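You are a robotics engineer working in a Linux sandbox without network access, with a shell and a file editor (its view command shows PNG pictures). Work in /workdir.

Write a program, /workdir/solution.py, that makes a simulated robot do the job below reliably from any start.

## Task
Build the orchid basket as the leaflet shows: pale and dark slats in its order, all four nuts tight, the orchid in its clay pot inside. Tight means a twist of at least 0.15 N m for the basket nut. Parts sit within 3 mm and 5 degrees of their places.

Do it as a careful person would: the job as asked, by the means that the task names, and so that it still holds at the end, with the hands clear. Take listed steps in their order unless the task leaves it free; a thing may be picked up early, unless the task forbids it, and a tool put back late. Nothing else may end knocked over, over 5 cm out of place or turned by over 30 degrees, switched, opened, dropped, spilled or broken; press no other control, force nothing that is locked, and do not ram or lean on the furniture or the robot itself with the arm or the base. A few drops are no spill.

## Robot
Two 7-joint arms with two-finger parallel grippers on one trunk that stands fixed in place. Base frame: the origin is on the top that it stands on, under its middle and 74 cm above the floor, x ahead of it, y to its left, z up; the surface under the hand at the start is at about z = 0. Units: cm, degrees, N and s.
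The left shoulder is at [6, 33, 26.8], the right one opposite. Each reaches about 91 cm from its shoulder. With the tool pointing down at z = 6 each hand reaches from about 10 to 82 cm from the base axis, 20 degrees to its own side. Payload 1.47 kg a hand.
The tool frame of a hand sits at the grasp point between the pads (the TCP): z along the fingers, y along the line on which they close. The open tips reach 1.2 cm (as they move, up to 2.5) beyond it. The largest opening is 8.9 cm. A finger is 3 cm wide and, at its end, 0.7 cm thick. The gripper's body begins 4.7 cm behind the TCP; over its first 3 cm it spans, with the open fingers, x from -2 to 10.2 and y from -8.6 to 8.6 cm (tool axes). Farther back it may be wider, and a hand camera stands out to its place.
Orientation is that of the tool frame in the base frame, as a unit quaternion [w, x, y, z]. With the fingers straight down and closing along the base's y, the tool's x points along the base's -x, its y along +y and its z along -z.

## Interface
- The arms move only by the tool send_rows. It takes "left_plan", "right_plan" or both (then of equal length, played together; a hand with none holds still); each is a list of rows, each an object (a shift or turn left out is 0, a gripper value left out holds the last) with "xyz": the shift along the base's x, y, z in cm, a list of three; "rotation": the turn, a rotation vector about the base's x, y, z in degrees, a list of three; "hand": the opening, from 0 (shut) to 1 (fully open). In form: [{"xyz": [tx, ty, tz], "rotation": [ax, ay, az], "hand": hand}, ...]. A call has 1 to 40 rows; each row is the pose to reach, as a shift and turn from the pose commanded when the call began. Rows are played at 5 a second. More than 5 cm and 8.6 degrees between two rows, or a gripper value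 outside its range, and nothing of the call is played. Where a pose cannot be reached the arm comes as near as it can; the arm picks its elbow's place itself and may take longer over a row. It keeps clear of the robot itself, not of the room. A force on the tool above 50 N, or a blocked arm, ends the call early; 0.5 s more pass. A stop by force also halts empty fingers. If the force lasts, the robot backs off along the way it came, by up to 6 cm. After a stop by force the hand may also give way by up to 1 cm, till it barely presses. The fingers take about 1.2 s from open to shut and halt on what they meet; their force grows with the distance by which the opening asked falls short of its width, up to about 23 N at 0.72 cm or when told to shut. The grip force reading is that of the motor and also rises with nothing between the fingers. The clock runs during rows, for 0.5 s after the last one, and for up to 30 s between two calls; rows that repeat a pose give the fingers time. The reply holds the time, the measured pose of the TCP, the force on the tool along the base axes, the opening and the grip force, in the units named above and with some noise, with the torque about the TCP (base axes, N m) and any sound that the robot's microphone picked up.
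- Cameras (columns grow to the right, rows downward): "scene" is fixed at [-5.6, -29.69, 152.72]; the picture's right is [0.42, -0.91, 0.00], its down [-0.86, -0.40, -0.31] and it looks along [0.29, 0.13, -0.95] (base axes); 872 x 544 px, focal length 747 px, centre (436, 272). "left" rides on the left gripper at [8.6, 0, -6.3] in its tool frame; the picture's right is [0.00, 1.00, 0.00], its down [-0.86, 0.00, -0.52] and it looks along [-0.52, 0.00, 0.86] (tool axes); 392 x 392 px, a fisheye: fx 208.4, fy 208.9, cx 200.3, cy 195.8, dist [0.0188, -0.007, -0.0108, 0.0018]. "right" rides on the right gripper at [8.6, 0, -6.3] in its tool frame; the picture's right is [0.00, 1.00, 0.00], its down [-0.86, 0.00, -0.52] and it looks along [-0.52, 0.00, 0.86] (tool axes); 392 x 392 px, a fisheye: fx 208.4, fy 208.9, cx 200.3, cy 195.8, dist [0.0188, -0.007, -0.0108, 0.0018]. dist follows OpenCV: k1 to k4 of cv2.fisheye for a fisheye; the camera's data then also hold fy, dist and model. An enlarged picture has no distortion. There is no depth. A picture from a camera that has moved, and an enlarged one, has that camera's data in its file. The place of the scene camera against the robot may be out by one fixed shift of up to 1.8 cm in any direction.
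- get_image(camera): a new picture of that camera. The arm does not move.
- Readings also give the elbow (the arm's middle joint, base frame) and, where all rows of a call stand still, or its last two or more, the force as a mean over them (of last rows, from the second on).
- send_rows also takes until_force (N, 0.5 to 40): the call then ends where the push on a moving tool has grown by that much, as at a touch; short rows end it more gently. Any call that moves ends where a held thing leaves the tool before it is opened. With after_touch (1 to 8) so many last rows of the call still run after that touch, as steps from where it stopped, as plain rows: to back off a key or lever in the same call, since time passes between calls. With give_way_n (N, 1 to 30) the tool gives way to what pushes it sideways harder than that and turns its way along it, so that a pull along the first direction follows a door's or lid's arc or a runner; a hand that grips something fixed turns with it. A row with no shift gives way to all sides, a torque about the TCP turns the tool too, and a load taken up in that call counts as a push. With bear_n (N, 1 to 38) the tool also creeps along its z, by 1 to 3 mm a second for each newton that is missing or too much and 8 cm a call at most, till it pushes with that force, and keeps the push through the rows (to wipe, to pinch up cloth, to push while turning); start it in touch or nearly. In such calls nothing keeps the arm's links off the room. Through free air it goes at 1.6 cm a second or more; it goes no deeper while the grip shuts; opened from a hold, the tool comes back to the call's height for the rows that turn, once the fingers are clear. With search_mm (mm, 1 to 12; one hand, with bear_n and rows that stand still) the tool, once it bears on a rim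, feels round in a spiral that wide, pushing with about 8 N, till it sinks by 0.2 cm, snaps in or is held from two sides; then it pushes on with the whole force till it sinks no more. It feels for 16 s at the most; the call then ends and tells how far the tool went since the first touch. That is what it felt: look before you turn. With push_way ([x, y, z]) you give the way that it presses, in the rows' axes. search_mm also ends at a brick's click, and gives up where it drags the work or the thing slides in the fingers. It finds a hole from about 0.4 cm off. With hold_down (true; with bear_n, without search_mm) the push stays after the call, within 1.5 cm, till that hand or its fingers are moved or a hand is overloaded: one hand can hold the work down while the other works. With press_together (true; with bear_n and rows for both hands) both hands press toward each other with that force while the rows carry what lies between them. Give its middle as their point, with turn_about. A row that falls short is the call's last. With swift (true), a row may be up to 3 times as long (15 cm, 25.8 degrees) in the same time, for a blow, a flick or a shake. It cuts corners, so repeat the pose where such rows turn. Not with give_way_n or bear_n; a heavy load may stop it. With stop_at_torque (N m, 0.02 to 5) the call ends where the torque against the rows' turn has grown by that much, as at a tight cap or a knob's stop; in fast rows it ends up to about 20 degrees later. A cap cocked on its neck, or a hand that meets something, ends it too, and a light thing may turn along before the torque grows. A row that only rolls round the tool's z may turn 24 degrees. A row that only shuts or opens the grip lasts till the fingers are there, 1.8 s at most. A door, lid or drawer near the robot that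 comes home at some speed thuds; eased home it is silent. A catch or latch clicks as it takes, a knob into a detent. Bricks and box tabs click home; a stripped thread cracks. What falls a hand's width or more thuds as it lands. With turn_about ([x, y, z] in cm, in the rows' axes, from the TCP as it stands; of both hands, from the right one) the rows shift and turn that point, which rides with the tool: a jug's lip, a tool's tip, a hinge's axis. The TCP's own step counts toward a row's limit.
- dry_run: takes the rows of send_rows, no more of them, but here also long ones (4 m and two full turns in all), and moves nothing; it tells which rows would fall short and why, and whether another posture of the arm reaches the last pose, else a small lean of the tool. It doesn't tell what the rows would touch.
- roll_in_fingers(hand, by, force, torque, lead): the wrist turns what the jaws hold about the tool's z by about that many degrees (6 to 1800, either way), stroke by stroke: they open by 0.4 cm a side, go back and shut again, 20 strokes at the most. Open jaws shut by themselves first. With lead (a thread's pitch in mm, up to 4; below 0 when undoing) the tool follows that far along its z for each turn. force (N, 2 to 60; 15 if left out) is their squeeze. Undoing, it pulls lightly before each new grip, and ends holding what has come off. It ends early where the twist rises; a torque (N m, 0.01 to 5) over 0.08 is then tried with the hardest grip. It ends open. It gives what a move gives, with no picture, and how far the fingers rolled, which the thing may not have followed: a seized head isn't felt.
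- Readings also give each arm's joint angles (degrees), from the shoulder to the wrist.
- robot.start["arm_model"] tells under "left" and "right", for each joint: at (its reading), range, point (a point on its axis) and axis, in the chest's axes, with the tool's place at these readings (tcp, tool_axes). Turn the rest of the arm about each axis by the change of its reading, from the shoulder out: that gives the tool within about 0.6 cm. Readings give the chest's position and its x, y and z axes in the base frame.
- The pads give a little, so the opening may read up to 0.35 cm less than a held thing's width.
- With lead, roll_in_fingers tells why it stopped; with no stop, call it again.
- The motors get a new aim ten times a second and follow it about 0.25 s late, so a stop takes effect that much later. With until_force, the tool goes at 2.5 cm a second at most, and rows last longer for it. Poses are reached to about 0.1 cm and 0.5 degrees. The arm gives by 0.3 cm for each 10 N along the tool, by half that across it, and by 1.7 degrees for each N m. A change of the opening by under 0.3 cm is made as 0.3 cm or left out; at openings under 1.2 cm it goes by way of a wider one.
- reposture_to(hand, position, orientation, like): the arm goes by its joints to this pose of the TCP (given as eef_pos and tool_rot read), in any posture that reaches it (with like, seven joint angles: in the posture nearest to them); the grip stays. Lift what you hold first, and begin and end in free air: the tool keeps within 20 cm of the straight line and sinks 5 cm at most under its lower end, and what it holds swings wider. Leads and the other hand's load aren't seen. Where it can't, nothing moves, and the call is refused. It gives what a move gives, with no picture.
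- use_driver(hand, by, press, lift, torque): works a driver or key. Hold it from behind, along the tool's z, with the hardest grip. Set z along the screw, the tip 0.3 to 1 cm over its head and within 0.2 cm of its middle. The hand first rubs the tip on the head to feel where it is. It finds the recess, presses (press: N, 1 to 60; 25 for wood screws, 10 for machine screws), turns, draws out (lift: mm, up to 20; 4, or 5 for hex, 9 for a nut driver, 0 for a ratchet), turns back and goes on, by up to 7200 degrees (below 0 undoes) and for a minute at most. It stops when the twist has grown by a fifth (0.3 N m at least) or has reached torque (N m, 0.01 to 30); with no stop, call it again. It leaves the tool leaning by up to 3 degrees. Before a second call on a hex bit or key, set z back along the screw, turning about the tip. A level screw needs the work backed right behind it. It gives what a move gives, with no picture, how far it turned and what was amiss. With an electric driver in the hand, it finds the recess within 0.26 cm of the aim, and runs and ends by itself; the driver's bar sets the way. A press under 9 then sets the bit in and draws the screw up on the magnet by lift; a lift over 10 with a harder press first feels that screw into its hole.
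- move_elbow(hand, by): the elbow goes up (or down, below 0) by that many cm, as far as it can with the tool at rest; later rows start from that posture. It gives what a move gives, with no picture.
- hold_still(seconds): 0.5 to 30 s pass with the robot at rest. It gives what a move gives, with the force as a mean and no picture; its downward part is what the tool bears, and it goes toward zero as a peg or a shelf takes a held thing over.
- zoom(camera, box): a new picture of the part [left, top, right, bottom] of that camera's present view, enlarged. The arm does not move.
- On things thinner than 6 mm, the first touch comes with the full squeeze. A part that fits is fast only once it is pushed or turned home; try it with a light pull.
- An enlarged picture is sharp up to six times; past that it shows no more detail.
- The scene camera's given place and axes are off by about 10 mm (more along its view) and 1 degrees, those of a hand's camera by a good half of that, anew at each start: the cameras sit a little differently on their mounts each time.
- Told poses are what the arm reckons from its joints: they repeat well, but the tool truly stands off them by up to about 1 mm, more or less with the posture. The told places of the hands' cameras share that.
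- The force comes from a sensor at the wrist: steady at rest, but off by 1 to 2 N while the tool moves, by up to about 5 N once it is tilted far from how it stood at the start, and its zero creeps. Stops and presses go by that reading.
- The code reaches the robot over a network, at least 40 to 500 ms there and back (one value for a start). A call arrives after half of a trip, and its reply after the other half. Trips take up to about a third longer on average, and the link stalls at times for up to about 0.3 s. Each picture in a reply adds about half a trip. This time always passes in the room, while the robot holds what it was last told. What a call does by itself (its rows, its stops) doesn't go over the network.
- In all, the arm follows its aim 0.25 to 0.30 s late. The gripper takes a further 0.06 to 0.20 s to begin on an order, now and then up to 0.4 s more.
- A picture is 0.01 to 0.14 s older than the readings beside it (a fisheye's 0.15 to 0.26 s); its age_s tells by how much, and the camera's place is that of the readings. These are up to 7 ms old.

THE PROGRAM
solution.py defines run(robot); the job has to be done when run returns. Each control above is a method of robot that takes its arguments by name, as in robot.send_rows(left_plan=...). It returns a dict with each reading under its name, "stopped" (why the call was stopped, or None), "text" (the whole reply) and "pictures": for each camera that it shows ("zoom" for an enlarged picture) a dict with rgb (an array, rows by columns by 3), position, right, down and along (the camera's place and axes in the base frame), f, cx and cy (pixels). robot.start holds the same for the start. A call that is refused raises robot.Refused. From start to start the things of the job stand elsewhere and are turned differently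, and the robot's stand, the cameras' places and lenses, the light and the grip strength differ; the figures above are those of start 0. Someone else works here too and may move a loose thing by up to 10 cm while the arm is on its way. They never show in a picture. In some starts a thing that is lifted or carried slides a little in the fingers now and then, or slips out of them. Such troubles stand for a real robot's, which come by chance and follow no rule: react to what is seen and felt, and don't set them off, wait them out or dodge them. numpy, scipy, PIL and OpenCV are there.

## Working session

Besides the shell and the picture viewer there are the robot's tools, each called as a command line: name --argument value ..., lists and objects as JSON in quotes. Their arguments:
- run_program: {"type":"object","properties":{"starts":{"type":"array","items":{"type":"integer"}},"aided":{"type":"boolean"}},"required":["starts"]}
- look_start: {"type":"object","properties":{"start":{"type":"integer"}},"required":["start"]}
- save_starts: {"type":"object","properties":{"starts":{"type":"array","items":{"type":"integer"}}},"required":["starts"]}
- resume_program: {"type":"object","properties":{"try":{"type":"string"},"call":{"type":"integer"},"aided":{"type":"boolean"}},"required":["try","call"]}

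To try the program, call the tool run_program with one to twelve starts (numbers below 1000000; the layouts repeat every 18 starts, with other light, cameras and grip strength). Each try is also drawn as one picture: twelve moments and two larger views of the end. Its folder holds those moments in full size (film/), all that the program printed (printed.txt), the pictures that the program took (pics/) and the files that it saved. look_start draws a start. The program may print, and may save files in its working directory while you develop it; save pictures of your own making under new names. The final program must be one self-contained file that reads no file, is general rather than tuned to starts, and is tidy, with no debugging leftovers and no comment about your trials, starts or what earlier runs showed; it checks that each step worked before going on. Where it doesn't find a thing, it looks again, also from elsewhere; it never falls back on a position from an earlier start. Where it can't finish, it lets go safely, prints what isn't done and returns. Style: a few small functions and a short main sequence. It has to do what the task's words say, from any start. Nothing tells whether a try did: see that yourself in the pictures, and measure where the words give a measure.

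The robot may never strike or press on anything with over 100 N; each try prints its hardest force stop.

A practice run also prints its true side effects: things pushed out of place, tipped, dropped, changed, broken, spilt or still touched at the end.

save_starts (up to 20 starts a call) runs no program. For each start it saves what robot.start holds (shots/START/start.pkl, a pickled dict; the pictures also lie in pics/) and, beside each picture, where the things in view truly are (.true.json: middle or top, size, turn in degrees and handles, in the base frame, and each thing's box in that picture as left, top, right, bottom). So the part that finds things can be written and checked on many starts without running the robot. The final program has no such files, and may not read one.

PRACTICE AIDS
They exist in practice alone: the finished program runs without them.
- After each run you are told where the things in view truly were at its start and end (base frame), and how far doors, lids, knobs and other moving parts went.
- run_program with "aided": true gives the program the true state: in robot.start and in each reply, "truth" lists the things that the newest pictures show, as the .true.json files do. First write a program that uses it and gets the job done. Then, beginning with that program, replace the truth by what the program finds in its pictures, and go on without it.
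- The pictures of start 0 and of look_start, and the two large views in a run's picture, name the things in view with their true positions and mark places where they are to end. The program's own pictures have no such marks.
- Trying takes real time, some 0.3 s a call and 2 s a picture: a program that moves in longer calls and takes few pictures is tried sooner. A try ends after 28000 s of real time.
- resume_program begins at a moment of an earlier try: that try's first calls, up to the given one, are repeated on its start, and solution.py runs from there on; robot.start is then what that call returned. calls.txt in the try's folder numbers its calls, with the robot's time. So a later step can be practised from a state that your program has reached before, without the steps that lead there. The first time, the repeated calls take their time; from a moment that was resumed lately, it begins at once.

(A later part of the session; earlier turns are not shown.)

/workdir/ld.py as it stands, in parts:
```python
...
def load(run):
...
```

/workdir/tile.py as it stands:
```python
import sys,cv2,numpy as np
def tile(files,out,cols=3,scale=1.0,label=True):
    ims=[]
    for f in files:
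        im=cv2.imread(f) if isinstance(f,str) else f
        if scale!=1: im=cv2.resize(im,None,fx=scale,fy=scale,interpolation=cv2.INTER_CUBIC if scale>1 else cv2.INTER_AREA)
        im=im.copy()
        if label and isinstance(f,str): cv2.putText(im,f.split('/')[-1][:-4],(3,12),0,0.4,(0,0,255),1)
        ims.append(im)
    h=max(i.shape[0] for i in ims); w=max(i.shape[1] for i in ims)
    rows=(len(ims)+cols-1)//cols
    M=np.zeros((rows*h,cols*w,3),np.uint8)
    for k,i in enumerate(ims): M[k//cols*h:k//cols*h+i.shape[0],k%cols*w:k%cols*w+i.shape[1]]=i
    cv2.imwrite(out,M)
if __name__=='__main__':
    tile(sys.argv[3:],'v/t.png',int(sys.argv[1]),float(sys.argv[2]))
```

run_program --starts '[26,40,43,53,48,50,52,36,37,42,46,49]' --aided true

```text
start 26: the program ran to its end; ended at 542 s after 221 calls; force stops 0; side effects: none; picture: runs/021_start26/film.png
truly, at the start (base frame, cm): basket floor middle [18.5, -11.9, 5.7], turned -92.0 degrees; clay pot middle [43.8, 6.7, 3.8], turned -90.0 degrees; orchid middle [45.1, 19.9, 10.5], turned -81.0 degrees; pale basket slat middle [25.2, 1.1, 0.6], turned -9.0 degrees; pale basket slat middle [30.1, 6.6, 0.6], turned 2.0 degrees; pale basket slat middle [26.2, 11.3, 0.6], turned -3.0 degrees; pale basket slat middle [19.7, 36.4, 0.6], turned -10.0 degrees; dark basket slat middle [36.3, -17.3, 0.6], turned -4.0 degrees; dark basket slat middle [32.4, -27.5, 0.6], turned 155.0 degrees; dark basket slat middle [46.8, -51.6, 0.6], turned -162.0 degrees; dark basket slat middle [31.6, -40.1, 0.6], turned 18.0 degrees; pale basket slat middle [29.3, 19.7, 0.6], turned 11.0 degrees; pale basket slat middle [28.1, 25.6, 0.6], turned 4.0 degrees; pale basket slat middle [24.6, -51.9,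 0.6], turned -1.0 degrees; pale basket slat middle [24.3, -65.5, 0.6], turned -34.0 degrees; dark basket slat middle [28.0, -46.5, 0.6], turned 3.0 degrees
truly, at the end (base frame, cm): basket floor middle [18.5, -11.9, 5.7], turned -92.0 degrees; clay pot middle [18.6, -11.9, 5.5], turned 58.0 degrees; orchid middle [18.5, -10.5, 12.2], turned -86.0 degrees; pale basket slat middle [25.2, 1.1, 0.6], turned -9.0 degrees; pale basket slat middle [30.1, 6.6, 0.6], turned 2.0 degrees; pale basket slat middle [26.2, 11.3, 0.6], turned -3.0 degrees; pale basket slat middle [19.7, 36.4, 0.6], turned -10.0 degrees; dark basket slat middle [36.3, -17.3, 0.6], turned -4.0 degrees; dark basket slat middle [32.4, -27.5, 0.6], turned 155.0 degrees; dark basket slat middle [46.8, -51.6, 0.6], turned -162.0 degrees; dark basket slat middle [31.6, -40.1, 0.6], turned 18.0 degrees; pale basket slat middle [29.3, 19.7, 0.6], turned 11.0 degrees; pale basket slat middle [28.1, 25.6, 0.6], turned 4.0 degrees; pale basket slat middle [24.6, -51.9, 0.6], turned -1.0 degrees; pale basket slat middle [24.3, -65.5, 0.6], turned -34.0 degrees; dark basket slat middle [28.0, -46.5, 0.6], turned 3.0 degrees
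pot and orchid done 295.9
 536 #219 Not done no nut part could be picked up
max elbow y 40.69 side 49.08731709099786 cpu 190 {'reposture_to': 397, 'get_image': 0, 'send_rows': 145, 'zoom': 0}

start 40: the program ran to its end; ended at 426 s after 192 calls; force stops 0; side effects: none; picture: runs/021_start40/film.png
truly, at the start (base frame, cm): basket floor middle [19.0, -15.7, 5.7], turned 119.0 degrees; clay pot middle [43.8, 3.1, 3.8], turned 56.0 degrees; orchid middle [44.9, 16.7, 10.5], turned -109.0 degrees; pale basket slat middle [29.8, 0.2, 0.6], turned 7.0 degrees; pale basket slat middle [28.9, 7.1, 0.6], turned 2.0 degrees; pale basket slat middle [25.8, 11.9, 0.6], turned 1.0 degrees; pale basket slat middle [21.7, 16.2, 0.6], turned -5.0 degrees; dark basket slat middle [37.5, -20.8, 0.6], turned -95.0 degrees; dark basket slat middle [28.4, -35.8, 0.6], turned -3.0 degrees; dark basket slat middle [49.0, -35.7, 0.6], turned 178.0 degrees; dark basket slat middle [22.1, -41.4, 0.6], turned -1.0 degrees; pale basket slat middle [18.3, 22.3, 0.6], turned -2.0 degrees; pale basket slat middle [24.2, 35.6, 0.6], turned 150.0 degrees; pale basket slat middle [33.5, -51.8, 0.6], turned 3.0 degrees; pale basket slat middle [22.1, -60.8, 0.6], turned 168.0 degrees; dark basket slat middle [30.0, -46.0, 0.6], turned -6.0 degrees
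truly, at the end (base frame, cm): basket floor middle [19.0, -15.7, 5.7], turned 119.0 degrees; clay pot middle [19.0, -15.5, 5.5], turned -159.0 degrees; orchid middle [18.3, -14.4, 12.2], turned -58.0 degrees; pale basket slat middle [29.8, 0.2, 0.6], turned 7.0 degrees; pale basket slat middle [28.9, 7.1, 0.6], turned 2.0 degrees; pale basket slat middle [25.8, 11.9, 0.6], turned 1.0 degrees; pale basket slat middle [21.7, 16.2, 0.6], turned -5.0 degrees; dark basket slat middle [37.5, -20.8, 0.6], turned -95.0 degrees; dark basket slat middle [28.4, -35.8, 0.6], turned -3.0 degrees; dark basket slat middle [49.0, -35.7, 0.6], turned 178.0 degrees; dark basket slat middle [22.1, -41.4, 0.6], turned -1.0 degrees; pale basket slat middle [18.3, 22.3, 0.6], turned -2.0 degrees; pale basket slat middle [24.2, 35.6, 0.6], turned 150.0 degrees; pale basket slat middle [33.5, -51.8, 0.6], turned 3.0 degrees; pale basket slat middle [22.1, -60.8, 0.6], turned 168.0 degrees; dark basket slat middle [30.0, -46.0, 0.6], turned -6.0 degrees
pot and orchid done 281.1
max elbow y 37.5 side 49.21976857873546 cpu 110 {'reposture_to': 219, 'get_image': 0, 'send_rows': 203, 'zoom': 0, 'hold_still': 4}

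start 43: the program ran to its end; ended at 580 s after 265 calls; force stops 0; side effects: none; picture: runs/021_start43/film.png
truly, at the start (base frame, cm): basket floor middle [31.5, 23.4, 5.7], turned 106.0 degrees; clay pot middle [30.1, 44.0, 3.8], turned 173.0 degrees; orchid middle [45.0, 53.5, 10.5], turned -90.0 degrees; pale basket slat middle [20.4, 37.4, 0.6], turned 4.0 degrees; pale basket slat middle [57.4, 56.9, 0.6], turned -67.0 degrees; pale basket slat middle [49.0, 33.1, 0.6], turned 89.0 degrees; pale basket slat middle [26.6, 51.0, 0.6], turned 1.0 degrees; dark basket slat middle [25.9, 8.4, 0.6], turned -10.0 degrees; dark basket slat middle [23.9, 2.7, 0.6], turned -2.0 degrees; dark basket slat middle [29.0, -2.0, 0.6], turned -1.0 degrees; dark basket slat middle [29.0, -7.0, 0.6], turned 1.0 degrees; pale basket slat middle [32.4, 74.1, 0.6], turned 156.0 degrees; pale basket slat middle [30.6, 61.3, 0.6], turned 152.0 degrees; pale basket slat middle [35.0, -14.2, 0.6], turned 162.0 degrees; pale basket slat middle [37.3, -30.9, 0.6], turned -160.0 degrees; dark basket slat middle [12.3, -12.2, 0.6], turned 0.0 degrees
truly, at the end (base frame, cm): basket floor middle [31.5, 23.4, 5.7], turned 106.0 degrees; clay pot middle [31.4, 23.3, 5.5], turned 100.0 degrees; orchid middle [30.9, 24.6, 12.2], turned -68.0 degrees; pale basket slat middle [20.4, 37.4, 0.6], turned 4.0 degrees; pale basket slat middle [57.4, 56.9, 0.6], turned -67.0 degrees; pale basket slat middle [49.0, 33.1, 0.6], turned 89.0 degrees; pale basket slat middle [26.6, 51.0, 0.6], turned 1.0 degrees; dark basket slat middle [25.9, 8.4, 0.6], turned -10.0 degrees; dark basket slat middle [23.9, 2.7, 0.6], turned -2.0 degrees; dark basket slat middle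 [29.0, -2.0, 0.6], turned -1.0 degrees; dark basket slat middle [29.0, -7.0, 0.6], turned 1.0 degrees; pale basket slat middle [32.4, 74.1, 0.6], turned 156.0 degrees; pale basket slat middle [30.6, 61.3, 0.6], turned 152.0 degrees; pale basket slat middle [35.0, -14.2, 0.6], turned 162.0 degrees; pale basket slat middle [37.3, -30.9, 0.6], turned -160.0 degrees; dark basket slat middle [12.3, -12.2, 0.6], turned 0.0 degrees
pot and orchid done 352.9
max elbow y 45.59 side 84.71119491064542 cpu 199 {'reposture_to': 362, 'get_image': 0, 'send_rows': 214, 'zoom': 0, 'hold_still': 4}

start 53: the program ran to its end; ended at 479 s after 209 calls; force stops 0; side effects: none; picture: runs/021_start53/film.png
truly, at the start (base frame, cm): basket floor middle [31.9, 22.9, 5.7], turned 165.0 degrees; clay pot middle [47.5, 27.6, 3.8], turned -88.0 degrees; orchid middle [46.6, 53.5, 10.5], turned -98.0 degrees; pale basket slat middle [31.0, 35.6, 0.6], turned 1.0 degrees; pale basket slat middle [39.8, 42.1, 0.6], turned 1.0 degrees; pale basket slat middle [29.0, 46.0, 0.6], turned -1.0 degrees; pale basket slat middle [22.5, 49.6, 0.6], turned 0.0 degrees; dark basket slat middle [25.8, 7.5, 0.6], turned 5.0 degrees; dark basket slat middle [25.5, 2.4, 0.6], turned -5.0 degrees; dark basket slat middle [26.6, -2.6, 0.6], turned -2.0 degrees; dark basket slat middle [31.7, -6.8, 0.6], turned 1.0 degrees; pale basket slat middle [17.8, 57.8, 0.6], turned -8.0 degrees; pale basket slat middle [19.5, 74.6, 0.6], turned 157.0 degrees; pale basket slat middle [21.8, -29.5, 0.6], turned 47.0 degrees; pale basket slat middle [28.4, -19.2, 0.6], turned -175.0 degrees; dark basket slat middle [18.5, -11.8, 0.6], turned -7.0 degrees
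truly, at the end (base frame, cm): basket floor middle [31.9, 22.9, 5.7], turned 165.0 degrees; clay pot middle [31.9, 22.8, 5.5], turned -102.0 degrees; orchid middle [30.3, 23.1, 12.2], turned -13.0 degrees; pale basket slat middle [31.0, 35.6, 0.6], turned 1.0 degrees; pale basket slat middle [39.8, 42.1, 0.6], turned 1.0 degrees; pale basket slat middle [29.0, 46.0, 0.6], turned -1.0 degrees; pale basket slat middle [22.5, 49.6, 0.6], turned 0.0 degrees; dark basket slat middle [25.8, 7.5, 0.6], turned 5.0 degrees; dark basket slat middle [25.5, 2.4, 0.6], turned -5.0 degrees; dark basket slat middle [26.6, -2.6, 0.6], turned -2.0 degrees; dark basket slat middle [39.0, -7.0, 0.6], turned 1.0 degrees; pale basket slat middle [17.8, 57.8, 0.6], turned -8.0 degrees; pale basket slat middle [19.5, 74.6, 0.6], turned 157.0 degrees; pale basket slat middle [21.8, -29.5, 0.6], turned 47.0 degrees; pale basket slat middle [28.4, -19.2, 0.6], turned -175.0 degrees; dark basket slat middle [18.5, -11.8, 0.6], turned -7.0 degrees
pot and orchid done 268.4
 474 #207 Not done no nut part could be picked up
max elbow y 41.28 side 83.96446712537681 cpu 188 {'reposture_to': 341, 'get_image': 0, 'send_rows': 138, 'zoom': 0}

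start 48: the program ran to its end; ended at 395 s after 181 calls; force stops 0; side effects: none; picture: runs/021_start48/film.png
truly, at the start (base frame, cm): basket floor middle [28.2, -10.7, 5.7], turned -90.0 degrees; clay pot middle [50.1, 14.2, 3.8], turned 69.0 degrees; orchid middle [48.8, 28.0, 10.5], turned -75.0 degrees; pale basket slat middle [27.9, 11.6, 0.6], turned 4.0 degrees; pale basket slat middle [21.1, 3.6, 0.6], turned -5.0 degrees; pale basket slat middle [32.5, 22.8, 0.6], turned -30.0 degrees; pale basket slat middle [30.1, 49.3, 0.6], turned -175.0 degrees; dark basket slat middle [41.1, -10.1, 0.6], turned 80.0 degrees; dark basket slat middle [33.9, -23.1, 0.6], turned 3.0 degrees; dark basket slat middle [47.1, -26.2, 0.6], turned 93.0 degrees; dark basket slat middle [25.6, -29.2, 0.6], turned 5.0 degrees; pale basket slat middle [30.8, 30.5, 0.6], turned -1.0 degrees; pale basket slat middle [23.8, 37.9, 0.6], turned 16.0 degrees; pale basket slat middle [55.3, -35.2, 0.6], turned -120.0 degrees; pale basket slat middle [39.3, -43.2, 0.6], turned -171.0 degrees; dark basket slat middle [19.9, -37.8, 0.6], turned 165.0 degrees
truly, at the end (base frame, cm): basket floor middle [28.2, -10.7, 5.7], turned -90.0 degrees; clay pot middle [28.2, -10.9, 5.5], turned 99.0 degrees; orchid middle [28.1, -9.2, 12.2], turned -89.0 degrees; pale basket slat middle [27.9, 11.6, 0.6], turned 4.0 degrees; pale basket slat middle [21.1, 3.6, 0.6], turned -5.0 degrees; pale basket slat middle [32.5, 22.8, 0.6], turned -30.0 degrees; pale basket slat middle [30.1, 49.3, 0.6], turned -175.0 degrees; dark basket slat middle [41.1, -10.1, 0.6], turned 80.0 degrees; dark basket slat middle [33.9, -23.1, 0.6], turned 3.0 degrees; dark basket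 slat middle [47.1, -26.2, 0.6], turned 93.0 degrees; dark basket slat middle [25.6, -29.2, 0.6], turned 5.0 degrees; pale basket slat middle [30.8, 30.5, 0.6], turned -1.0 degrees; pale basket slat middle [23.8, 37.9, 0.6], turned 16.0 degrees; pale basket slat middle [55.3, -35.2, 0.6], turned -120.0 degrees; pale basket slat middle [39.3, -43.2, 0.6], turned -171.0 degrees; dark basket slat middle [19.9, -37.8, 0.6], turned 165.0 degrees
pot and orchid done 259.9
max elbow y 38.69 side 58.92132891351814 cpu 115 {'reposture_to': 200, 'get_image': 0, 'send_rows': 191, 'zoom': 0, 'hold_still': 4}

start 50: the program ran to its end; ended at 393 s after 181 calls; force stops 0; side effects: none; picture: runs/021_start50/film.png
truly, at the start (base frame, cm): basket floor middle [36.0, -13.0, 5.7], turned -90.0 degrees; clay pot middle [64.4, 21.1, 3.8], turned -161.0 degrees; orchid middle [48.3, 22.2, 10.5], turned -89.0 degrees; pale basket slat middle [25.7, 0.5, 0.6], turned -171.0 degrees; pale basket slat middle [33.7, 6.6, 0.6], turned -6.0 degrees; pale basket slat middle [32.2, 11.8, 0.6], turned -4.0 degrees; pale basket slat middle [34.5, 16.6, 0.6], turned -2.0 degrees; dark basket slat middle [53.1, -44.6, 0.6], turned -175.0 degrees; dark basket slat middle [31.7, -32.9, 0.6], turned 1.0 degrees; dark basket slat middle [26.9, -27.1, 0.6], turned 14.0 degrees; dark basket slat middle [26.9, -59.2, 0.6], turned -156.0 degrees; pale basket slat middle [31.1, 22.4, 0.6], turned -2.0 degrees; pale basket slat middle [24.3, 29.3, 0.6], turned 8.0 degrees; pale basket slat middle [43.3, -50.0, 0.6], turned -7.0 degrees; pale basket slat middle [51.4, -57.7, 0.6], turned 6.0 degrees; dark basket slat middle [26.3, -41.8, 0.6], turned -139.0 degrees
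truly, at the end (base frame, cm): basket floor middle [36.0, -13.0, 5.7], turned -90.0 degrees; clay pot middle [36.0, -13.1, 5.5], turned 77.0 degrees; orchid middle [35.8, -11.5, 12.2], turned -88.0 degrees; pale basket slat middle [25.7, 0.5, 0.6], turned -171.0 degrees; pale basket slat middle [33.7, 6.6, 0.6], turned -6.0 degrees; pale basket slat middle [32.2, 11.8, 0.6], turned -4.0 degrees; pale basket slat middle [34.5, 16.6, 0.6], turned -2.0 degrees; dark basket slat middle [53.1, -44.6, 0.6], turned -175.0 degrees; dark basket slat middle [31.7, -32.9, 0.6], turned 1.0 degrees; dark basket slat middle [26.9, -27.1, 0.6], turned 14.0 degrees; dark basket slat middle [26.9, -59.2, 0.6], turned -156.0 degrees; pale basket slat middle [31.1, 22.4, 0.6], turned -2.0 degrees; pale basket slat middle [24.3, 29.3, 0.6], turned 8.0 degrees; pale basket slat middle [43.3, -50.0, 0.6], turned -7.0 degrees; pale basket slat middle [51.4, -57.7, 0.6], turned 6.0 degrees; dark basket slat middle [26.3, -41.8, 0.6], turned -139.0 degrees
pot and orchid done 261.3
max elbow y 36.7 side 49.00866533411414 cpu 117 {'reposture_to': 199, 'get_image': 0, 'send_rows': 190, 'zoom': 0, 'hold_still': 4}

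start 52: the program ran to its end; ended at 412 s after 169 calls; force stops 0; side effects: none; picture: runs/021_start52/film.png
truly, at the start (base frame, cm): basket floor middle [34.0, -11.4, 5.7], turned 1.0 degrees; clay pot middle [59.7, 15.5, 3.8], turned 107.0 degrees; orchid middle [49.6, 16.8, 10.5], turned -81.0 degrees; pale basket slat middle [40.3, 1.2, 0.6], turned 7.0 degrees; pale basket slat middle [31.7, 6.8, 0.6], turned -3.0 degrees; pale basket slat middle [32.4, 11.7, 0.6], turned -1.0 degrees; pale basket slat middle [34.6, 16.1, 0.6], turned -3.0 degrees; dark basket slat middle [52.3, -17.9, 0.6], turned -117.0 degrees; dark basket slat middle [21.2, -27.5, 0.6], turned -11.0 degrees; dark basket slat middle [34.7, -34.4, 0.6], turned -1.0 degrees; dark basket slat middle [54.5, -44.5, 0.6], turned 102.0 degrees; pale basket slat middle [34.3, 25.2, 0.6], turned -4.0 degrees; pale basket slat middle [45.8, 34.2, 0.6], turned 41.0 degrees; pale basket slat middle [32.2, -54.5, 0.6], turned -3.0 degrees; pale basket slat middle [32.7, -65.2, 0.6], turned -66.0 degrees; dark basket slat middle [29.8, -43.7, 0.6], turned 11.0 degrees
truly, at the end (base frame, cm): basket floor middle [34.0, -11.4, 5.7], turned 1.0 degrees; clay pot middle [58.4, 17.0, 2.5], turned 21.0 degrees; orchid middle [49.6, 16.8, 10.5], turned -81.0 degrees; pale basket slat middle [40.3, 1.2, 0.6], turned 7.0 degrees; pale basket slat middle [31.7, 6.8, 0.6], turned -3.0 degrees; pale basket slat middle [32.4, 11.7, 0.6], turned -1.0 degrees; pale basket slat middle [34.6, 16.1, 0.6], turned -3.0 degrees; dark basket slat middle [52.3, -17.9, 0.6], turned -117.0 degrees; dark basket slat middle [21.2, -27.5, 0.6], turned -11.0 degrees; dark basket slat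 middle [34.7, -34.4, 0.6], turned -1.0 degrees; dark basket slat middle [54.5, -44.5, 0.6], turned 102.0 degrees; pale basket slat middle [34.3, 25.2, 0.6], turned -4.0 degrees; pale basket slat middle [45.8, 34.2, 0.6], turned 41.0 degrees; pale basket slat middle [32.2, -54.5, 0.6], turned -3.0 degrees; pale basket slat middle [32.7, -65.2, 0.6], turned -66.0 degrees; dark basket slat middle [29.8, -43.7, 0.6], turned 11.0 degrees
 408 #166 Not done no pot part could be picked up
max elbow y 35.49 side 49.112723305445904 cpu 136 {'reposture_to': 244, 'get_image': 0, 'send_rows': 168, 'zoom': 0}

start 36: the program ran to its end; ended at 523 s after 211 calls; force stops 0; side effects: none; picture: runs/021_start36/film.png
truly, at the start (base frame, cm): basket floor middle [36.0, -13.0, 5.7], turned -90.0 degrees; clay pot middle [44.6, 3.3, 3.8], turned -12.0 degrees; orchid middle [53.6, 20.1, 10.5], turned -62.0 degrees; pale basket slat middle [23.9, 0.2, 0.6], turned -13.0 degrees; pale basket slat middle [29.7, 7.2, 0.6], turned -3.0 degrees; pale basket slat middle [31.7, 13.2, 0.6], turned -178.0 degrees; pale basket slat middle [22.6, 37.9, 0.6], turned -85.0 degrees; dark basket slat middle [26.3, -26.7, 0.6], turned 2.0 degrees; dark basket slat middle [49.1, -15.1, 0.6], turned 96.0 degrees; dark basket slat middle [21.8, -37.8, 0.6], turned 30.0 degrees; dark basket slat middle [34.0, -65.4, 0.6], turned -147.0 degrees; pale basket slat middle [33.6, 18.9, 0.6], turned 3.0 degrees; pale basket slat middle [35.4, 25.3, 0.6], turned -6.0 degrees; pale basket slat middle [58.0, -45.5, 0.6], turned -65.0 degrees; pale basket slat middle [34.2, -57.3, 0.6], turned 1.0 degrees; dark basket slat middle [40.7, -42.6, 0.6], turned -60.0 degrees
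truly, at the end (base frame, cm): basket floor middle [36.0, -13.0, 5.7], turned -90.0 degrees; clay pot middle [36.1, -13.0, 5.5], turned -15.0 degrees; orchid middle [36.0, -11.4, 12.2], turned -89.0 degrees; pale basket slat middle [23.9, 0.2, 0.6], turned -13.0 degrees; pale basket slat middle [29.7, 7.2, 0.6], turned -3.0 degrees; pale basket slat middle [31.7, 13.2, 0.6], turned -178.0 degrees; pale basket slat middle [22.6, 37.9, 0.6], turned -85.0 degrees; dark basket slat middle [26.3, -26.7, 0.6], turned 2.0 degrees; dark basket slat middle [49.1, -15.1, 0.6], turned 96.0 degrees; dark basket slat middle [21.8, -37.8, 0.6], turned 30.0 degrees; dark basket slat middle [34.0, -65.4, 0.6], turned -147.0 degrees; pale basket slat middle [33.6, 18.9, 0.6], turned 3.0 degrees; pale basket slat middle [35.4, 25.3, 0.6], turned -6.0 degrees; pale basket slat middle [58.0, -45.5, 0.6], turned -65.0 degrees; pale basket slat middle [34.2, -57.3, 0.6], turned 1.0 degrees; dark basket slat middle [40.7, -42.6, 0.6], turned -60.0 degrees
pot and orchid done 282.9
max elbow y 38.81 side 48.945753548864225 cpu 148 {'reposture_to': 299, 'get_image': 0, 'send_rows': 219, 'zoom': 0, 'hold_still': 5}

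start 37: the program ran to its end; ended at 469 s after 180 calls; force stops 0; side effects: none; picture: runs/021_start37/film.png
truly, at the start (base frame, cm): basket floor middle [26.9, -17.0, 5.7], turned 14.0 degrees; clay pot middle [51.9, 3.7, 3.8], turned 79.0 degrees; orchid middle [49.2, 17.7, 10.5], turned -92.0 degrees; pale basket slat middle [36.7, -3.6, 0.6], turned -1.0 degrees; pale basket slat middle [35.3, 1.8, 0.6], turned 2.0 degrees; pale basket slat middle [47.6, -9.8, 0.6], turned 1.0 degrees; pale basket slat middle [45.6, 35.9, 0.6], turned 163.0 degrees; dark basket slat middle [30.2, -29.7, 0.6], turned 0.0 degrees; dark basket slat middle [28.5, -36.7, 0.6], turned 11.0 degrees; dark basket slat middle [34.1, -45.4, 0.6], turned 5.0 degrees; dark basket slat middle [53.1, -32.7, 0.6], turned 105.0 degrees; pale basket slat middle [38.4, 29.2, 0.6], turned 7.0 degrees; pale basket slat middle [26.6, 19.1, 0.6], turned 1.0 degrees; pale basket slat middle [16.7, -64.7, 0.6], turned -125.0 degrees; pale basket slat middle [37.1, -68.5, 0.6], turned 143.0 degrees; dark basket slat middle [42.2, -53.4, 0.6], turned 9.0 degrees
truly, at the end (base frame, cm): basket floor middle [26.9, -17.0, 5.7], turned 14.0 degrees; clay pot middle [48.3, 8.8, 3.8], turned 82.0 degrees; orchid middle [49.2, 17.7, 10.5], turned -92.0 degrees; pale basket slat middle [36.7, -3.6, 0.6], turned -1.0 degrees; pale basket slat middle [35.3, 1.8, 0.6], turned 2.0 degrees; pale basket slat middle [47.6, -9.8, 0.6], turned 1.0 degrees; pale basket slat middle [45.6, 35.9, 0.6], turned 163.0 degrees; dark basket slat middle [30.2, -29.7, 0.6], turned 0.0 degrees; dark basket slat middle [28.5, -36.7, 0.6], turned 11.0 degrees; dark basket slat middle [34.1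, -45.4, 0.6], turned 5.0 degrees; dark basket slat middle [53.1, -32.7, 0.6], turned 105.0 degrees; pale basket slat middle [38.4, 29.2, 0.6], turned 7.0 degrees; pale basket slat middle [26.6, 19.1, 0.6], turned 1.0 degrees; pale basket slat middle [16.7, -64.7, 0.6], turned -125.0 degrees; pale basket slat middle [37.1, -68.5, 0.6], turned 143.0 degrees; dark basket slat middle [42.2, -53.4, 0.6], turned 9.0 degrees
 461 #178 Not done no pot part could be picked up
max elbow y 35.59 side 47.01 cpu 182 {'reposture_to': 376, 'get_image': 0, 'send_rows': 92, 'zoom': 0}

start 42: the program ran to its end; ended at 536 s after 210 calls; force stops 0; side effects: none; picture: runs/021_start42/film.png
truly, at the start (base frame, cm): basket floor middle [36.0, -13.0, 5.7], turned -90.0 degrees; clay pot middle [48.1, 4.3, 3.8], turned -51.0 degrees; orchid middle [49.0, 19.2, 10.5], turned -89.0 degrees; pale basket slat middle [28.0, -0.2, 0.6], turned -7.0 degrees; pale basket slat middle [32.5, 5.4, 0.6], turned 3.0 degrees; pale basket slat middle [24.1, 10.6, 0.6], turned 7.0 degrees; pale basket slat middle [26.9, 17.8, 0.6], turned 20.0 degrees; dark basket slat middle [40.3, -31.5, 0.6], turned 4.0 degrees; dark basket slat middle [20.4, -18.1, 0.6], turned 67.0 degrees; dark basket slat middle [32.3, -38.4, 0.6], turned 7.0 degrees; dark basket slat middle [34.0, -46.7, 0.6], turned 11.0 degrees; pale basket slat middle [34.2, 31.0, 0.6], turned 177.0 degrees; pale basket slat middle [31.5, 25.5, 0.6], turned 8.0 degrees; pale basket slat middle [32.0, -53.1, 0.6], turned 1.0 degrees; pale basket slat middle [28.1, -61.2, 0.6], turned 10.0 degrees; dark basket slat middle [46.0, -45.6, 0.6], turned 83.0 degrees
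truly, at the end (base frame, cm): basket floor middle [36.0, -13.0, 5.7], turned -90.0 degrees; clay pot middle [36.0, -13.1, 5.5], turned -21.0 degrees; orchid middle [35.9, -11.5, 12.2], turned -88.0 degrees; pale basket slat middle [28.0, -0.2, 0.6], turned -7.0 degrees; pale basket slat middle [32.5, 5.4, 0.6], turned 3.0 degrees; pale basket slat middle [24.1, 10.6, 0.6], turned 7.0 degrees; pale basket slat middle [26.9, 17.8, 0.6], turned 20.0 degrees; dark basket slat middle [40.3, -31.5, 0.6], turned 4.0 degrees; dark basket slat middle [20.4, -18.1, 0.6], turned 67.0 degrees; dark basket slat middle [32.3, -38.4, 0.6], turned 7.0 degrees; dark basket slat middle [34.0, -46.7, 0.6], turned 11.0 degrees; pale basket slat middle [34.2, 31.0, 0.6], turned 177.0 degrees; pale basket slat middle [31.5, 25.5, 0.6], turned 8.0 degrees; pale basket slat middle [32.0, -53.1, 0.6], turned 1.0 degrees; pale basket slat middle [28.1, -61.2, 0.6], turned 10.0 degrees; dark basket slat middle [46.0, -45.6, 0.6], turned 83.0 degrees
pot and orchid done 301.5
 528 #208 Not done no nut part could be picked up
max elbow y 37.69 side 48.748008614567624 cpu 183 {'reposture_to': 377, 'get_image': 0, 'send_rows': 158, 'zoom': 0}

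start 46: the program ran to its end; ended at 511 s after 213 calls; force stops 0; side effects: none; picture: runs/021_start46/film.png
truly, at the start (base frame, cm): basket floor middle [34.6, -18.6, 5.7], turned 171.0 degrees; clay pot middle [43.4, -3.2, 3.8], turned -171.0 degrees; orchid middle [53.5, 20.0, 10.5], turned -97.0 degrees; pale basket slat middle [26.6, -2.5, 0.6], turned 156.0 degrees; pale basket slat middle [35.9, 6.9, 0.6], turned -1.0 degrees; pale basket slat middle [34.0, 11.4, 0.6], turned -5.0 degrees; pale basket slat middle [34.0, 16.0, 0.6], turned 1.0 degrees; dark basket slat middle [49.7, -3.8, 0.6], turned -90.0 degrees; dark basket slat middle [27.9, -33.2, 0.6], turned -175.0 degrees; dark basket slat middle [28.6, -49.5, 0.6], turned 175.0 degrees; dark basket slat middle [27.9, -41.9, 0.6], turned -174.0 degrees; pale basket slat middle [23.2, 20.6, 0.6], turned 2.0 degrees; pale basket slat middle [31.4, 29.8, 0.6], turned 2.0 degrees; pale basket slat middle [30.8, -63.6, 0.6], turned -170.0 degrees; pale basket slat middle [36.8, -56.3, 0.6], turned -13.0 degrees; dark basket slat middle [56.6, -46.3, 0.6], turned 9.0 degrees
truly, at the end (base frame, cm): basket floor middle [34.6, -18.6, 5.7], turned 171.0 degrees; clay pot middle [34.7, -18.6, 5.5], turned -180.0 degrees; orchid middle [33.1, -18.5, 12.2], turned -8.0 degrees; pale basket slat middle [26.6, -2.5, 0.6], turned 156.0 degrees; pale basket slat middle [35.9, 6.9, 0.6], turned -1.0 degrees; pale basket slat middle [34.0, 11.4, 0.6], turned -5.0 degrees; pale basket slat middle [34.0, 16.0, 0.6], turned 1.0 degrees; dark basket slat middle [49.7, -3.8, 0.6], turned -90.0 degrees; dark basket slat middle [27.9, -33.2, 0.6], turned -175.0 degrees; dark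 basket slat middle [28.6, -49.5, 0.6], turned 175.0 degrees; dark basket slat middle [27.9, -41.9, 0.6], turned -174.0 degrees; pale basket slat middle [23.2, 20.6, 0.6], turned 2.0 degrees; pale basket slat middle [31.4, 29.8, 0.6], turned 2.0 degrees; pale basket slat middle [30.8, -63.6, 0.6], turned -170.0 degrees; pale basket slat middle [36.8, -56.3, 0.6], turned -13.0 degrees; dark basket slat middle [56.6, -46.3, 0.6], turned 9.0 degrees
pot and orchid done 284.6
max elbow y 39.5 side 49.00131945846904 cpu 156 {'reposture_to': 299, 'get_image': 0, 'send_rows': 206, 'zoom': 0, 'hold_still': 4}

start 49: the program ran to its end; ended at 546 s after 226 calls; force stops 0; side effects: none; picture: runs/021_start49/film.png
truly, at the start (base frame, cm): basket floor middle [25.9, -10.7, 5.7], turned 176.0 degrees; clay pot middle [44.4, -3.6, 3.8], turned -13.0 degrees; orchid middle [55.2, 22.5, 10.5], turned -66.0 degrees; pale basket slat middle [36.9, 5.6, 0.6], turned -12.0 degrees; pale basket slat middle [34.1, 11.6, 0.6], turned 3.0 degrees; pale basket slat middle [34.0, 16.0, 0.6], turned -1.0 degrees; pale basket slat middle [34.3, 21.2, 0.6], turned -5.0 degrees; dark basket slat middle [29.0, -25.7, 0.6], turned 161.0 degrees; dark basket slat middle [47.4, -24.7, 0.6], turned -78.0 degrees; dark basket slat middle [32.5, -32.8, 0.6], turned 1.0 degrees; dark basket slat middle [33.4, -37.2, 0.6], turned -2.0 degrees; pale basket slat middle [24.9, 28.2, 0.6], turned -15.0 degrees; pale basket slat middle [23.5, 38.4, 0.6], turned 157.0 degrees; pale basket slat middle [26.4, -47.2, 0.6], turned -180.0 degrees; pale basket slat middle [27.6, -60.0, 0.6], turned 80.0 degrees; dark basket slat middle [32.9, -43.0, 0.6], turned -4.0 degrees
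truly, at the end (base frame, cm): basket floor middle [25.9, -10.7, 5.7], turned 176.0 degrees; clay pot middle [25.9, -10.7, 5.5], turned 12.0 degrees; orchid middle [24.4, -10.7, 12.2], turned -3.0 degrees; pale basket slat middle [36.9, 5.6, 0.6], turned -12.0 degrees; pale basket slat middle [34.1, 11.6, 0.6], turned 3.0 degrees; pale basket slat middle [34.0, 16.0, 0.6], turned -1.0 degrees; pale basket slat middle [34.3, 21.2, 0.6], turned -5.0 degrees; dark basket slat middle [29.0, -25.7, 0.6], turned 161.0 degrees; dark basket slat middle [47.4, -24.7, 0.6], turned -78.0 degrees; dark basket slat middle [32.5, -32.8, 0.6], turned 1.0 degrees; dark basket slat middle [33.4, -37.2, 0.6], turned -2.0 degrees; pale basket slat middle [24.9, 28.2, 0.6], turned -15.0 degrees; pale basket slat middle [23.5, 38.4, 0.6], turned 157.0 degrees; pale basket slat middle [26.4, -47.2, 0.6], turned -180.0 degrees; pale basket slat middle [27.6, -60.0, 0.6], turned 80.0 degrees; dark basket slat middle [32.9, -43.0, 0.6], turned -4.0 degrees
pot and orchid done 298.0
max elbow y 40.5 side 54.137481756331844 cpu 166 {'reposture_to': 331, 'get_image': 0, 'send_rows': 211, 'zoom': 0, 'hold_still': 4}
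```

```bash
cd /workdir && for s in 52 37 26 43; do echo == $s; cut -c1-200 runs/021_start$s/notes.txt | grep -v "   basket \[\|mount\|grain" ; done; grep -h "dropped\|orchid is at" runs/021*/notes.txt | cut -c1-200
```

```text
== 52
  41 #15    basket follows [ 33.62 -11.4    0.  ] 0.00 0.94
  78 #29 survey {'pale': 8, 'dark': 7, 'nut': 7, 'pot': 1, 'orchid': 1} sides [-75.21  47.03] leaflet [ 58.6  -29.15] [59.62  9.72] basket (array([ 33.62, -11.4 ]), 0.0) [('pot', array([59.57, 14.28])
 201 #80    measure pot [59.56 15.56  7.5 ] 0.70
 211 #85 STOP 85 send_rows stopped in row 4 (left hand): the held thing left the tool; the commanded pose is now the measured one [59.56, 15.56, 14.21] [25.55, -63.16, 34.02]
 213 #86    pick pot left [59.56 15.56  7.2 ] yaw 30.00 tw 48.01 hold 0.00 0.00 cost 23.46 w 0.00 True
 292 #118    measure pot [58.35 22.82  7.5 ] 0.50
 305 #124    pick pot left [58.35 22.82  7.2 ] yaw 0.00 tw 10.99 hold 0.00 0.00 cost 23.85 w 7.56 True
 307 #126    not there
 311 #128    not there
 326 #133    measure pot [58.63 20.32  7.5 ] 0.50
 339 #138    pick pot left [58.63 20.32  7.2 ] yaw -30.00 tw -16.48 hold 0.00 0.00 cost 26.68 w 7.60 True
 351 #143    measure pot [57.77 19.91  7.5 ] 0.43
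 351 #143    not measured
 353 #144    pick pot left [58.28 19.81  7.45] yaw 60.00 tw 74.13 hold 0.42 -12.00 cost 34.71 w 7.60 True
 355 #146    not there
 371 #151    measure pot [58.75 19.    7.5 ] 0.43
 371 #151    not measured
 373 #152    pick pot left [58.38 19.02  7.45] yaw 30.00 tw 44.92 hold 0.42 -12.00 cost 33.63 w 7.60 True
 375 #154    not there
 380 #156    not there
 396 #161    measure pot [57.73 19.52  7.5 ] 0.50
 408 #166    pick pot left [58.1  20.16  7.65] yaw 60.00 tw 73.82 hold 0.75 -22.00 cost 43.99 w 7.60 False
 408 #166 Not done no pot part could be picked up
== 37
  46 #17    basket follows [ 27.72 -17.53   0.  ] 15.00 0.89
  83 #31 survey {'pale': 9, 'dark': 6, 'nut': 5, 'pot': 1, 'orchid': 1} sides [-80.75  47.01] leaflet [ 58.88 -34.7 ] [60.44  3.35] basket (array([ 27.72, -17.53]), 15.0) [('orchid', array([49.42, 15.
 214 #83    measure pot [51.92  3.91  7.5 ] 0.63
 226 #88    pick pot left [51.92  3.49  7.45] yaw -90.00 tw -57.27 hold 0.42 -12.00 cost 28.80 w 7.56 True
 235 #93    not there
 461 #178 Not done no pot part could be picked up
== 26
  81 #29 survey {'pale': 8, 'dark': 6, 'nut': 4, 'pot': 1, 'orchid': 1} sides [-75.37  48.91] leaflet [ 53.02 -36.72] [54.83 -1.  ] basket (array([ 18.83, -11.44]), 85.0) [('orchid', array([44.88, 18.
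 215 #81    measure pot [43.83  6.87  7.5 ] 0.80
 226 #86    pick pot right [43.83  6.45  7.45] yaw -90.00 tw -136.21 hold 0.42 -12.00 cost 30.25 w 5.76 True
 244 #94    pot seated [0.01 0.1  0.06]
 249 #99    pot is at [(array([ 0.11, -0.01,  0.  ]), np.float32(0.9973601))]
 263 #107    cane 0.33 [45.4  18.33 19.1 ]
 276 #114    pick orchid right [45.49 17.62 18.25] yaw 97.00 tw 44.94 hold -0.72 12.00 cost 34.68 w 1.12 True
 292 #123    orchid seated [-0.03 -0.06  0.21] [ 0.2 -0.1  0.8] [0.   0.04 0.  ] [ 51.1 -60.8   1.1 167.7   8.7  63.7 -39.4]
 295 #126    cane 0.34 [ 18.59 -12.07  20.8 ]
 295 #126    orchid is at (array([ 0.05,  0.  , -0.  ]), np.float64(4.300935012437776))
 536 #219 Not done no nut part could be picked up
== 43
  24 #10    basket follows [33.12 24.68  0.  ] 15.00 0.74
  73 #29 survey {'pale': 8, 'dark': 7, 'nut': 5, 'pot': 1, 'orchid': 1} sides [-41.99  84.71] leaflet [52.86  4.34] [54.78 40.48] basket (array([33.12, 24.68]), 15.0) [('nut', array([41.37, 11.68]), 0
 198 #82    measure pot [30.01 43.9   7.5 ] 0.67
 209 #87    pick pot left [30.01 43.9   7.2 ] yaw 60.00 tw 35.59 hold 0.00 0.00 cost 21.42 w 5.72 True
 227 #98    pot seated [ 0.    0.   -0.03]
 231 #103    pot is at [(array([-0.04,  0.01,  0.  ]), np.float32(0.99684465))]
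 245 #110    cane 0.18 [45.08 51.94 19.1 ]
 252 #114 STOP 114 send_rows stopped in row 4 (left hand): the held thing left the tool; the commanded pose is now the measured one [45.05, 51.64, 23.43] [24.4, -31.47, 33.93]
 253 #115    pick orchid left [45.07 51.64 18.  ] yaw -91.00 tw -116.49 hold -0.30 0.00 cost 22.27 w 0.97 True
 324 #145    cane 0.17 [45.24 51.92 19.1 ]
 337 #153    pick orchid left [45.23 51.62 18.  ] yaw 88.00 tw 62.62 hold -0.30 0.00 cost 23.55 w 1.11 True
 350 #161    orchid seated [ 0.05 -0.04  1.86] [-0.1 -0.4 -0.7] [ 0.05 -0.01 -0.02] [ 17.8 -39.4   3.1 152.8   2.2  66.6 125. ]
 352 #164    cane 0.33 [31.39 23.25 20.8 ]
 352 #164    orchid is at (array([-0.15,  0.  , -0.  ]), np.float64(3.36989503742916))
 430 #196    basket follows [32.56 23.71  0.  ] 15.00 0.62
 526 #234    pick nut left [40.45 10.34  3.  ] yaw -60.00 tw -26.66 hold 0.00 0.00 cost 23.09 w 2.48 True
 537 #243 dropped nut 10 [40.45 10.34  0.  ] [('nut', array([-0.14, -0.15]), np.float32(0.9999995)), ('nut', array([ -0.14, -14.65]), np.float32(0.9987997))]
 562 #252    pick nut left [40.28 -4.52  3.  ] yaw 0.00 tw 47.59 hold 0.00 0.00 cost 24.42 w 2.43 True
 570 #261 dropped nut 20 [40.28 -4.52  0.  ] [('nut', array([-0.19,  0.36]), np.float32(0.99892116)), ('nut', array([ 0.31, 14.86]), np.float32(0.99873495)), ('nut', array([ 8.31, -6.64]), np.float32(
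 295 #126    orchid is at (array([ 0.05,  0.  , -0.  ]), np.float64(4.300935012437776))
 282 #115    orchid is at (array([ 0.1 , -0.05, -0.  ]), np.float64(-0.023710115256221798))
 393 #161 dropped nut 10 [ 45.93 -29.75   0.  ] [('nut', array([ 0.01, -4.27]), np.float32(0.9999995)), ('nut', array([9.01, 9.48]), np.float32(0.9999995)), ('nut', array([ 8.01, -1.27]), np.float32(0
 514 #208 dropped nut 20 [ 45.83 -34.05   0.  ] [('nut', array([0.48, 0.66]), np.float32(0.99767643)), ('nut', array([8.23, 3.16]), np.float32(0.9844146))]
 281 #125    orchid is at (array([ 0.1 ,  0.05, -0.  ]), np.float64(0.3044314679731883))
 385 #172 dropped nut 10 [ 45.25 -26.15   0.  ] [('nut', array([1.55, 3.64]), np.float32(0.9855389))]
 421 #190 dropped nut 20 [ 43.24 -46.31   0.  ] [('nut', array([10.43,  1.02]), np.float32(0.9999995))]
 301 #123    orchid is at (array([ 0.05, -0.1 , -0.  ]), np.float64(1.0740957226308865))
 352 #164    orchid is at (array([-0.15,  0.  , -0.  ]), np.float64(3.36989503742916))
 537 #243 dropped nut 10 [40.45 10.34  0.  ] [('nut', array([-0.14, -0.15]), np.float32(0.9999995)), ('nut', array([ -0.14, -14.65]), np.float32(0.9987997))]
 570 #261 dropped nut 20 [40.28 -4.52  0.  ] [('nut', array([-0.19,  0.36]), np.float32(0.99892116)), ('nut', array([ 0.31, 14.86]), np.float32(0.99873495)), ('nut', array([ 8.31, -6.64]), np.float32(
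 284 #119    orchid is at (array([ 0.,  0., -0.]), np.float64(0.08309614170386226))
 389 #165 dropped nut 10 [ 41.16 -35.22   0.  ] [('nut', array([6.14, 8.15]), np.float32(0.99984276)), ('nut', array([-0.11,  0.15]), np.float32(0.9948932))]
 501 #210 dropped nut 20 [ 52.73 -24.81   0.  ] [('nut', array([-5.54, -2.42]), np.float32(0.9999995)), ('nut', array([ 1.46, -5.42]), np.float32(0.9997307)), ('nut', array([  4.46, -11.92]), np.float
 259 #117    orchid is at (array([ 0.  , -0.05, -0.  ]), np.float64(-0.19158803987897954))
 354 #161 dropped nut 10 [ 41.96 -36.66   0.  ] [('nut', array([ 0.04, -0.01]), np.float32(0.9991054))]
 389 #179 dropped nut 20 [ 51.64 -51.24   0.  ] [('nut', array([-0.03,  0.31]), np.float32(0.979385))]
 298 #124    orchid is at (array([ 0.05,  0.1 , -0.  ]), np.float64(-0.5419149721648466))
 504 #206 dropped nut 10 [ 46.78 -36.59   0.  ] [('nut', array([0.1 , 0.03]), np.float32(0.9999995)), ('nut', array([ 1.6 , -8.47]), np.float32(0.9999995))]
 540 #224 dropped nut 20 [ 48.32 -45.21   0.  ] [('nut', array([ 5.58, -5.07]), np.float32(0.9999995)), ('nut', array([-1.42,  8.43]), np.float32(0.9997446)), ('nut', array([-1.42,  1.43]), np.float32
 261 #117    orchid is at (array([ 0.  , -0.05, -0.  ]), np.float64(0.42752249293002365))
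 353 #160 dropped nut 10 [ 39.93 -42.25   0.  ] [('nut', array([ 5.35, 10.96]), np.float32(0.99926275)), ('nut', array([ 0.1 , -0.04]), np.float32(0.99796164))]
 385 #178 dropped nut 20 [ 45.27 -31.15   0.  ] [('nut', array([ -5.07, -11.03]), np.float32(0.9999844)), ('nut', array([-0.32,  5.72]), np.float32(0.9994445)), ('nut', array([0.18, 0.22]), np.float32
 268 #124    orchid is at (array([ 0.05, -0.05, -0.  ]), np.float64(0.4386399670260914))
```

```bash
cd /workdir && python3 - <<'E'
import pickle,numpy as np
np.set_printoptions(precision=2,suppress=True,linewidth=170)
for run,lo,hi in(('020_start26',825,875),('021_start43',105,170),('021_start26',105,130),('021_start40',100,130)):
    print(run)
    for l in pickle.load(open(f'runs/{run}/log.pkl','rb')):
        if lo<=l['n']<=hi and l['truth']:
            o=[t for t in l['truth'] if t['name']=='orchid']
            if o and (l['width']<2 or 'stands' in l['tag']): print(l['n'],l['tag'],np.array(l['pos']),l['width'],'orchid',o[0]['centre'],o[0]['yaw'],o[0].get('tilt'),'dz %.2f'%(l['pos'][2]-o[0]['centre'][2]))
E
```

```text
020_start26
837 locate_basket/lower_orchid [ 7.41 -6.94 31.92] 1.12 orchid [7.3, -8.7, 24.5] 89.0 1 dz 7.42
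838 locate_basket/lower_orchid [ 7.41 -6.94 31.92] 1.12 orchid [7.4, -8.7, 24.5] 89.0 1 dz 7.42
845 locate_basket/lower_orchid [ 7.29 -6.54 32.03] 1.12 orchid [7.2, -8.5, 23.8] 89.0 1 dz 8.23
846 locate_basket/lower_orchid [ 7.29 -6.54 32.03] 1.12 orchid [7.1, -8.5, 23.8] 89.0 1 dz 8.23
854 locate_basket/lower_orchid [ 7.33 -6.57 31.95] 1.12 orchid [7.1, -8.3, 23.1] 84.0 1 dz 8.85
855 locate_basket/lower_orchid [ 7.33 -6.57 31.95] 1.12 orchid [7.1, -8.3, 23.1] 84.0 1 dz 8.85
862 locate_basket/lower_orchid [ 7.28 -6.6  32.03] 1.12 orchid [7.0, -8.1, 22.8] 81.0 1 dz 9.23
863 locate_basket/lower_orchid [ 7.28 -6.6  32.03] 1.12 orchid [7.0, -8.1, 22.8] 81.0 1 dz 9.23
021_start43
118 survey/fetch [37.01 15.95 34.99] 0.97 orchid [45.2, 53.4, 10.5] -90.0 0 dz 24.49
120 survey/fetch [52.54 15.99 35.01] 0.97 orchid [45.2, 53.4, 10.5] -90.0 0 dz 24.51
122 survey/fetch [52.52 36.91 35.01] 0.97 orchid [45.2, 53.4, 10.5] -90.0 0 dz 24.51
125 survey/fetch [37.01 36.9  34.99] 0.97 orchid [45.2, 53.4, 10.5] -90.0 0 dz 24.49
127 survey/fetch [36.97 57.98 35.05] 0.97 orchid [45.2, 53.4, 10.5] -90.0 0 dz 24.55
129 survey/fetch [52.35 58.12 35.03] 0.97 orchid [45.2, 53.4, 10.5] -90.0 0 dz 24.53
141 fetch/assemble [44.99 51.85 31.99] 0.97 orchid [45.2, 53.4, 10.5] -90.0 0 dz 21.49
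156 locate_basket/lower_orchid [21.96 16.07 31.99] 1.11 orchid [21.3, 17.7, 22.5] -69.0 1 dz 9.49
157 locate_basket/lower_orchid [21.96 16.07 31.99] 1.11 orchid [21.3, 17.7, 22.5] -69.0 1 dz 9.49
164 orchid_stands/assemble [31.6  22.94 31.92] 3.48 orchid [30.9, 24.6, 12.2] -68.0 0 dz 19.72
021_start26
118 locate_basket/lower_orchid [  7.31 -16.22  31.98] 1.12 orchid [7.2, -13.9, 24.0] -87.0 0 dz 7.98
119 locate_basket/lower_orchid [  7.31 -16.22  31.98] 1.12 orchid [7.2, -13.9, 24.0] -87.0 0 dz 7.98
126 orchid_stands/assemble [ 18.43 -12.87  32.  ] 3.49 orchid [18.5, -10.5, 12.2] -86.0 0 dz 19.80
021_start40
117 locate_basket/lower_orchid [ 11.29 -24.9   32.05] 1.1 orchid [10.5, -23.4, 24.5] -58.0 1 dz 7.55
118 locate_basket/lower_orchid [ 11.29 -24.9   32.05] 1.1 orchid [10.5, -23.4, 24.5] -58.0 1 dz 7.55
125 orchid_stands/assemble [ 18.98 -16.    32.02] 3.5 orchid [18.3, -14.4, 12.2] -58.0 0 dz 19.82
```

```bash
cd /workdir && python3 - <<'E'
from ld import *
from tile import tile
ims=[]
for s in (36,40,43,46,48,49,50):
    L=load(f'021_start{s}')
    for l in L:
        if 'drop' in l['tag'] and 'dist' not in l:
            im=cv2.resize(l['rgb'][...,::-1],(300,300),interpolation=cv2.INTER_AREA); cv2.putText(im,f"{s} {l['n']}",(3,14),0,.5,(0,0,255),1); ims.append(im)
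print(len(ims)); tile(ims,'v.png',5)
E
```

```text
14
```

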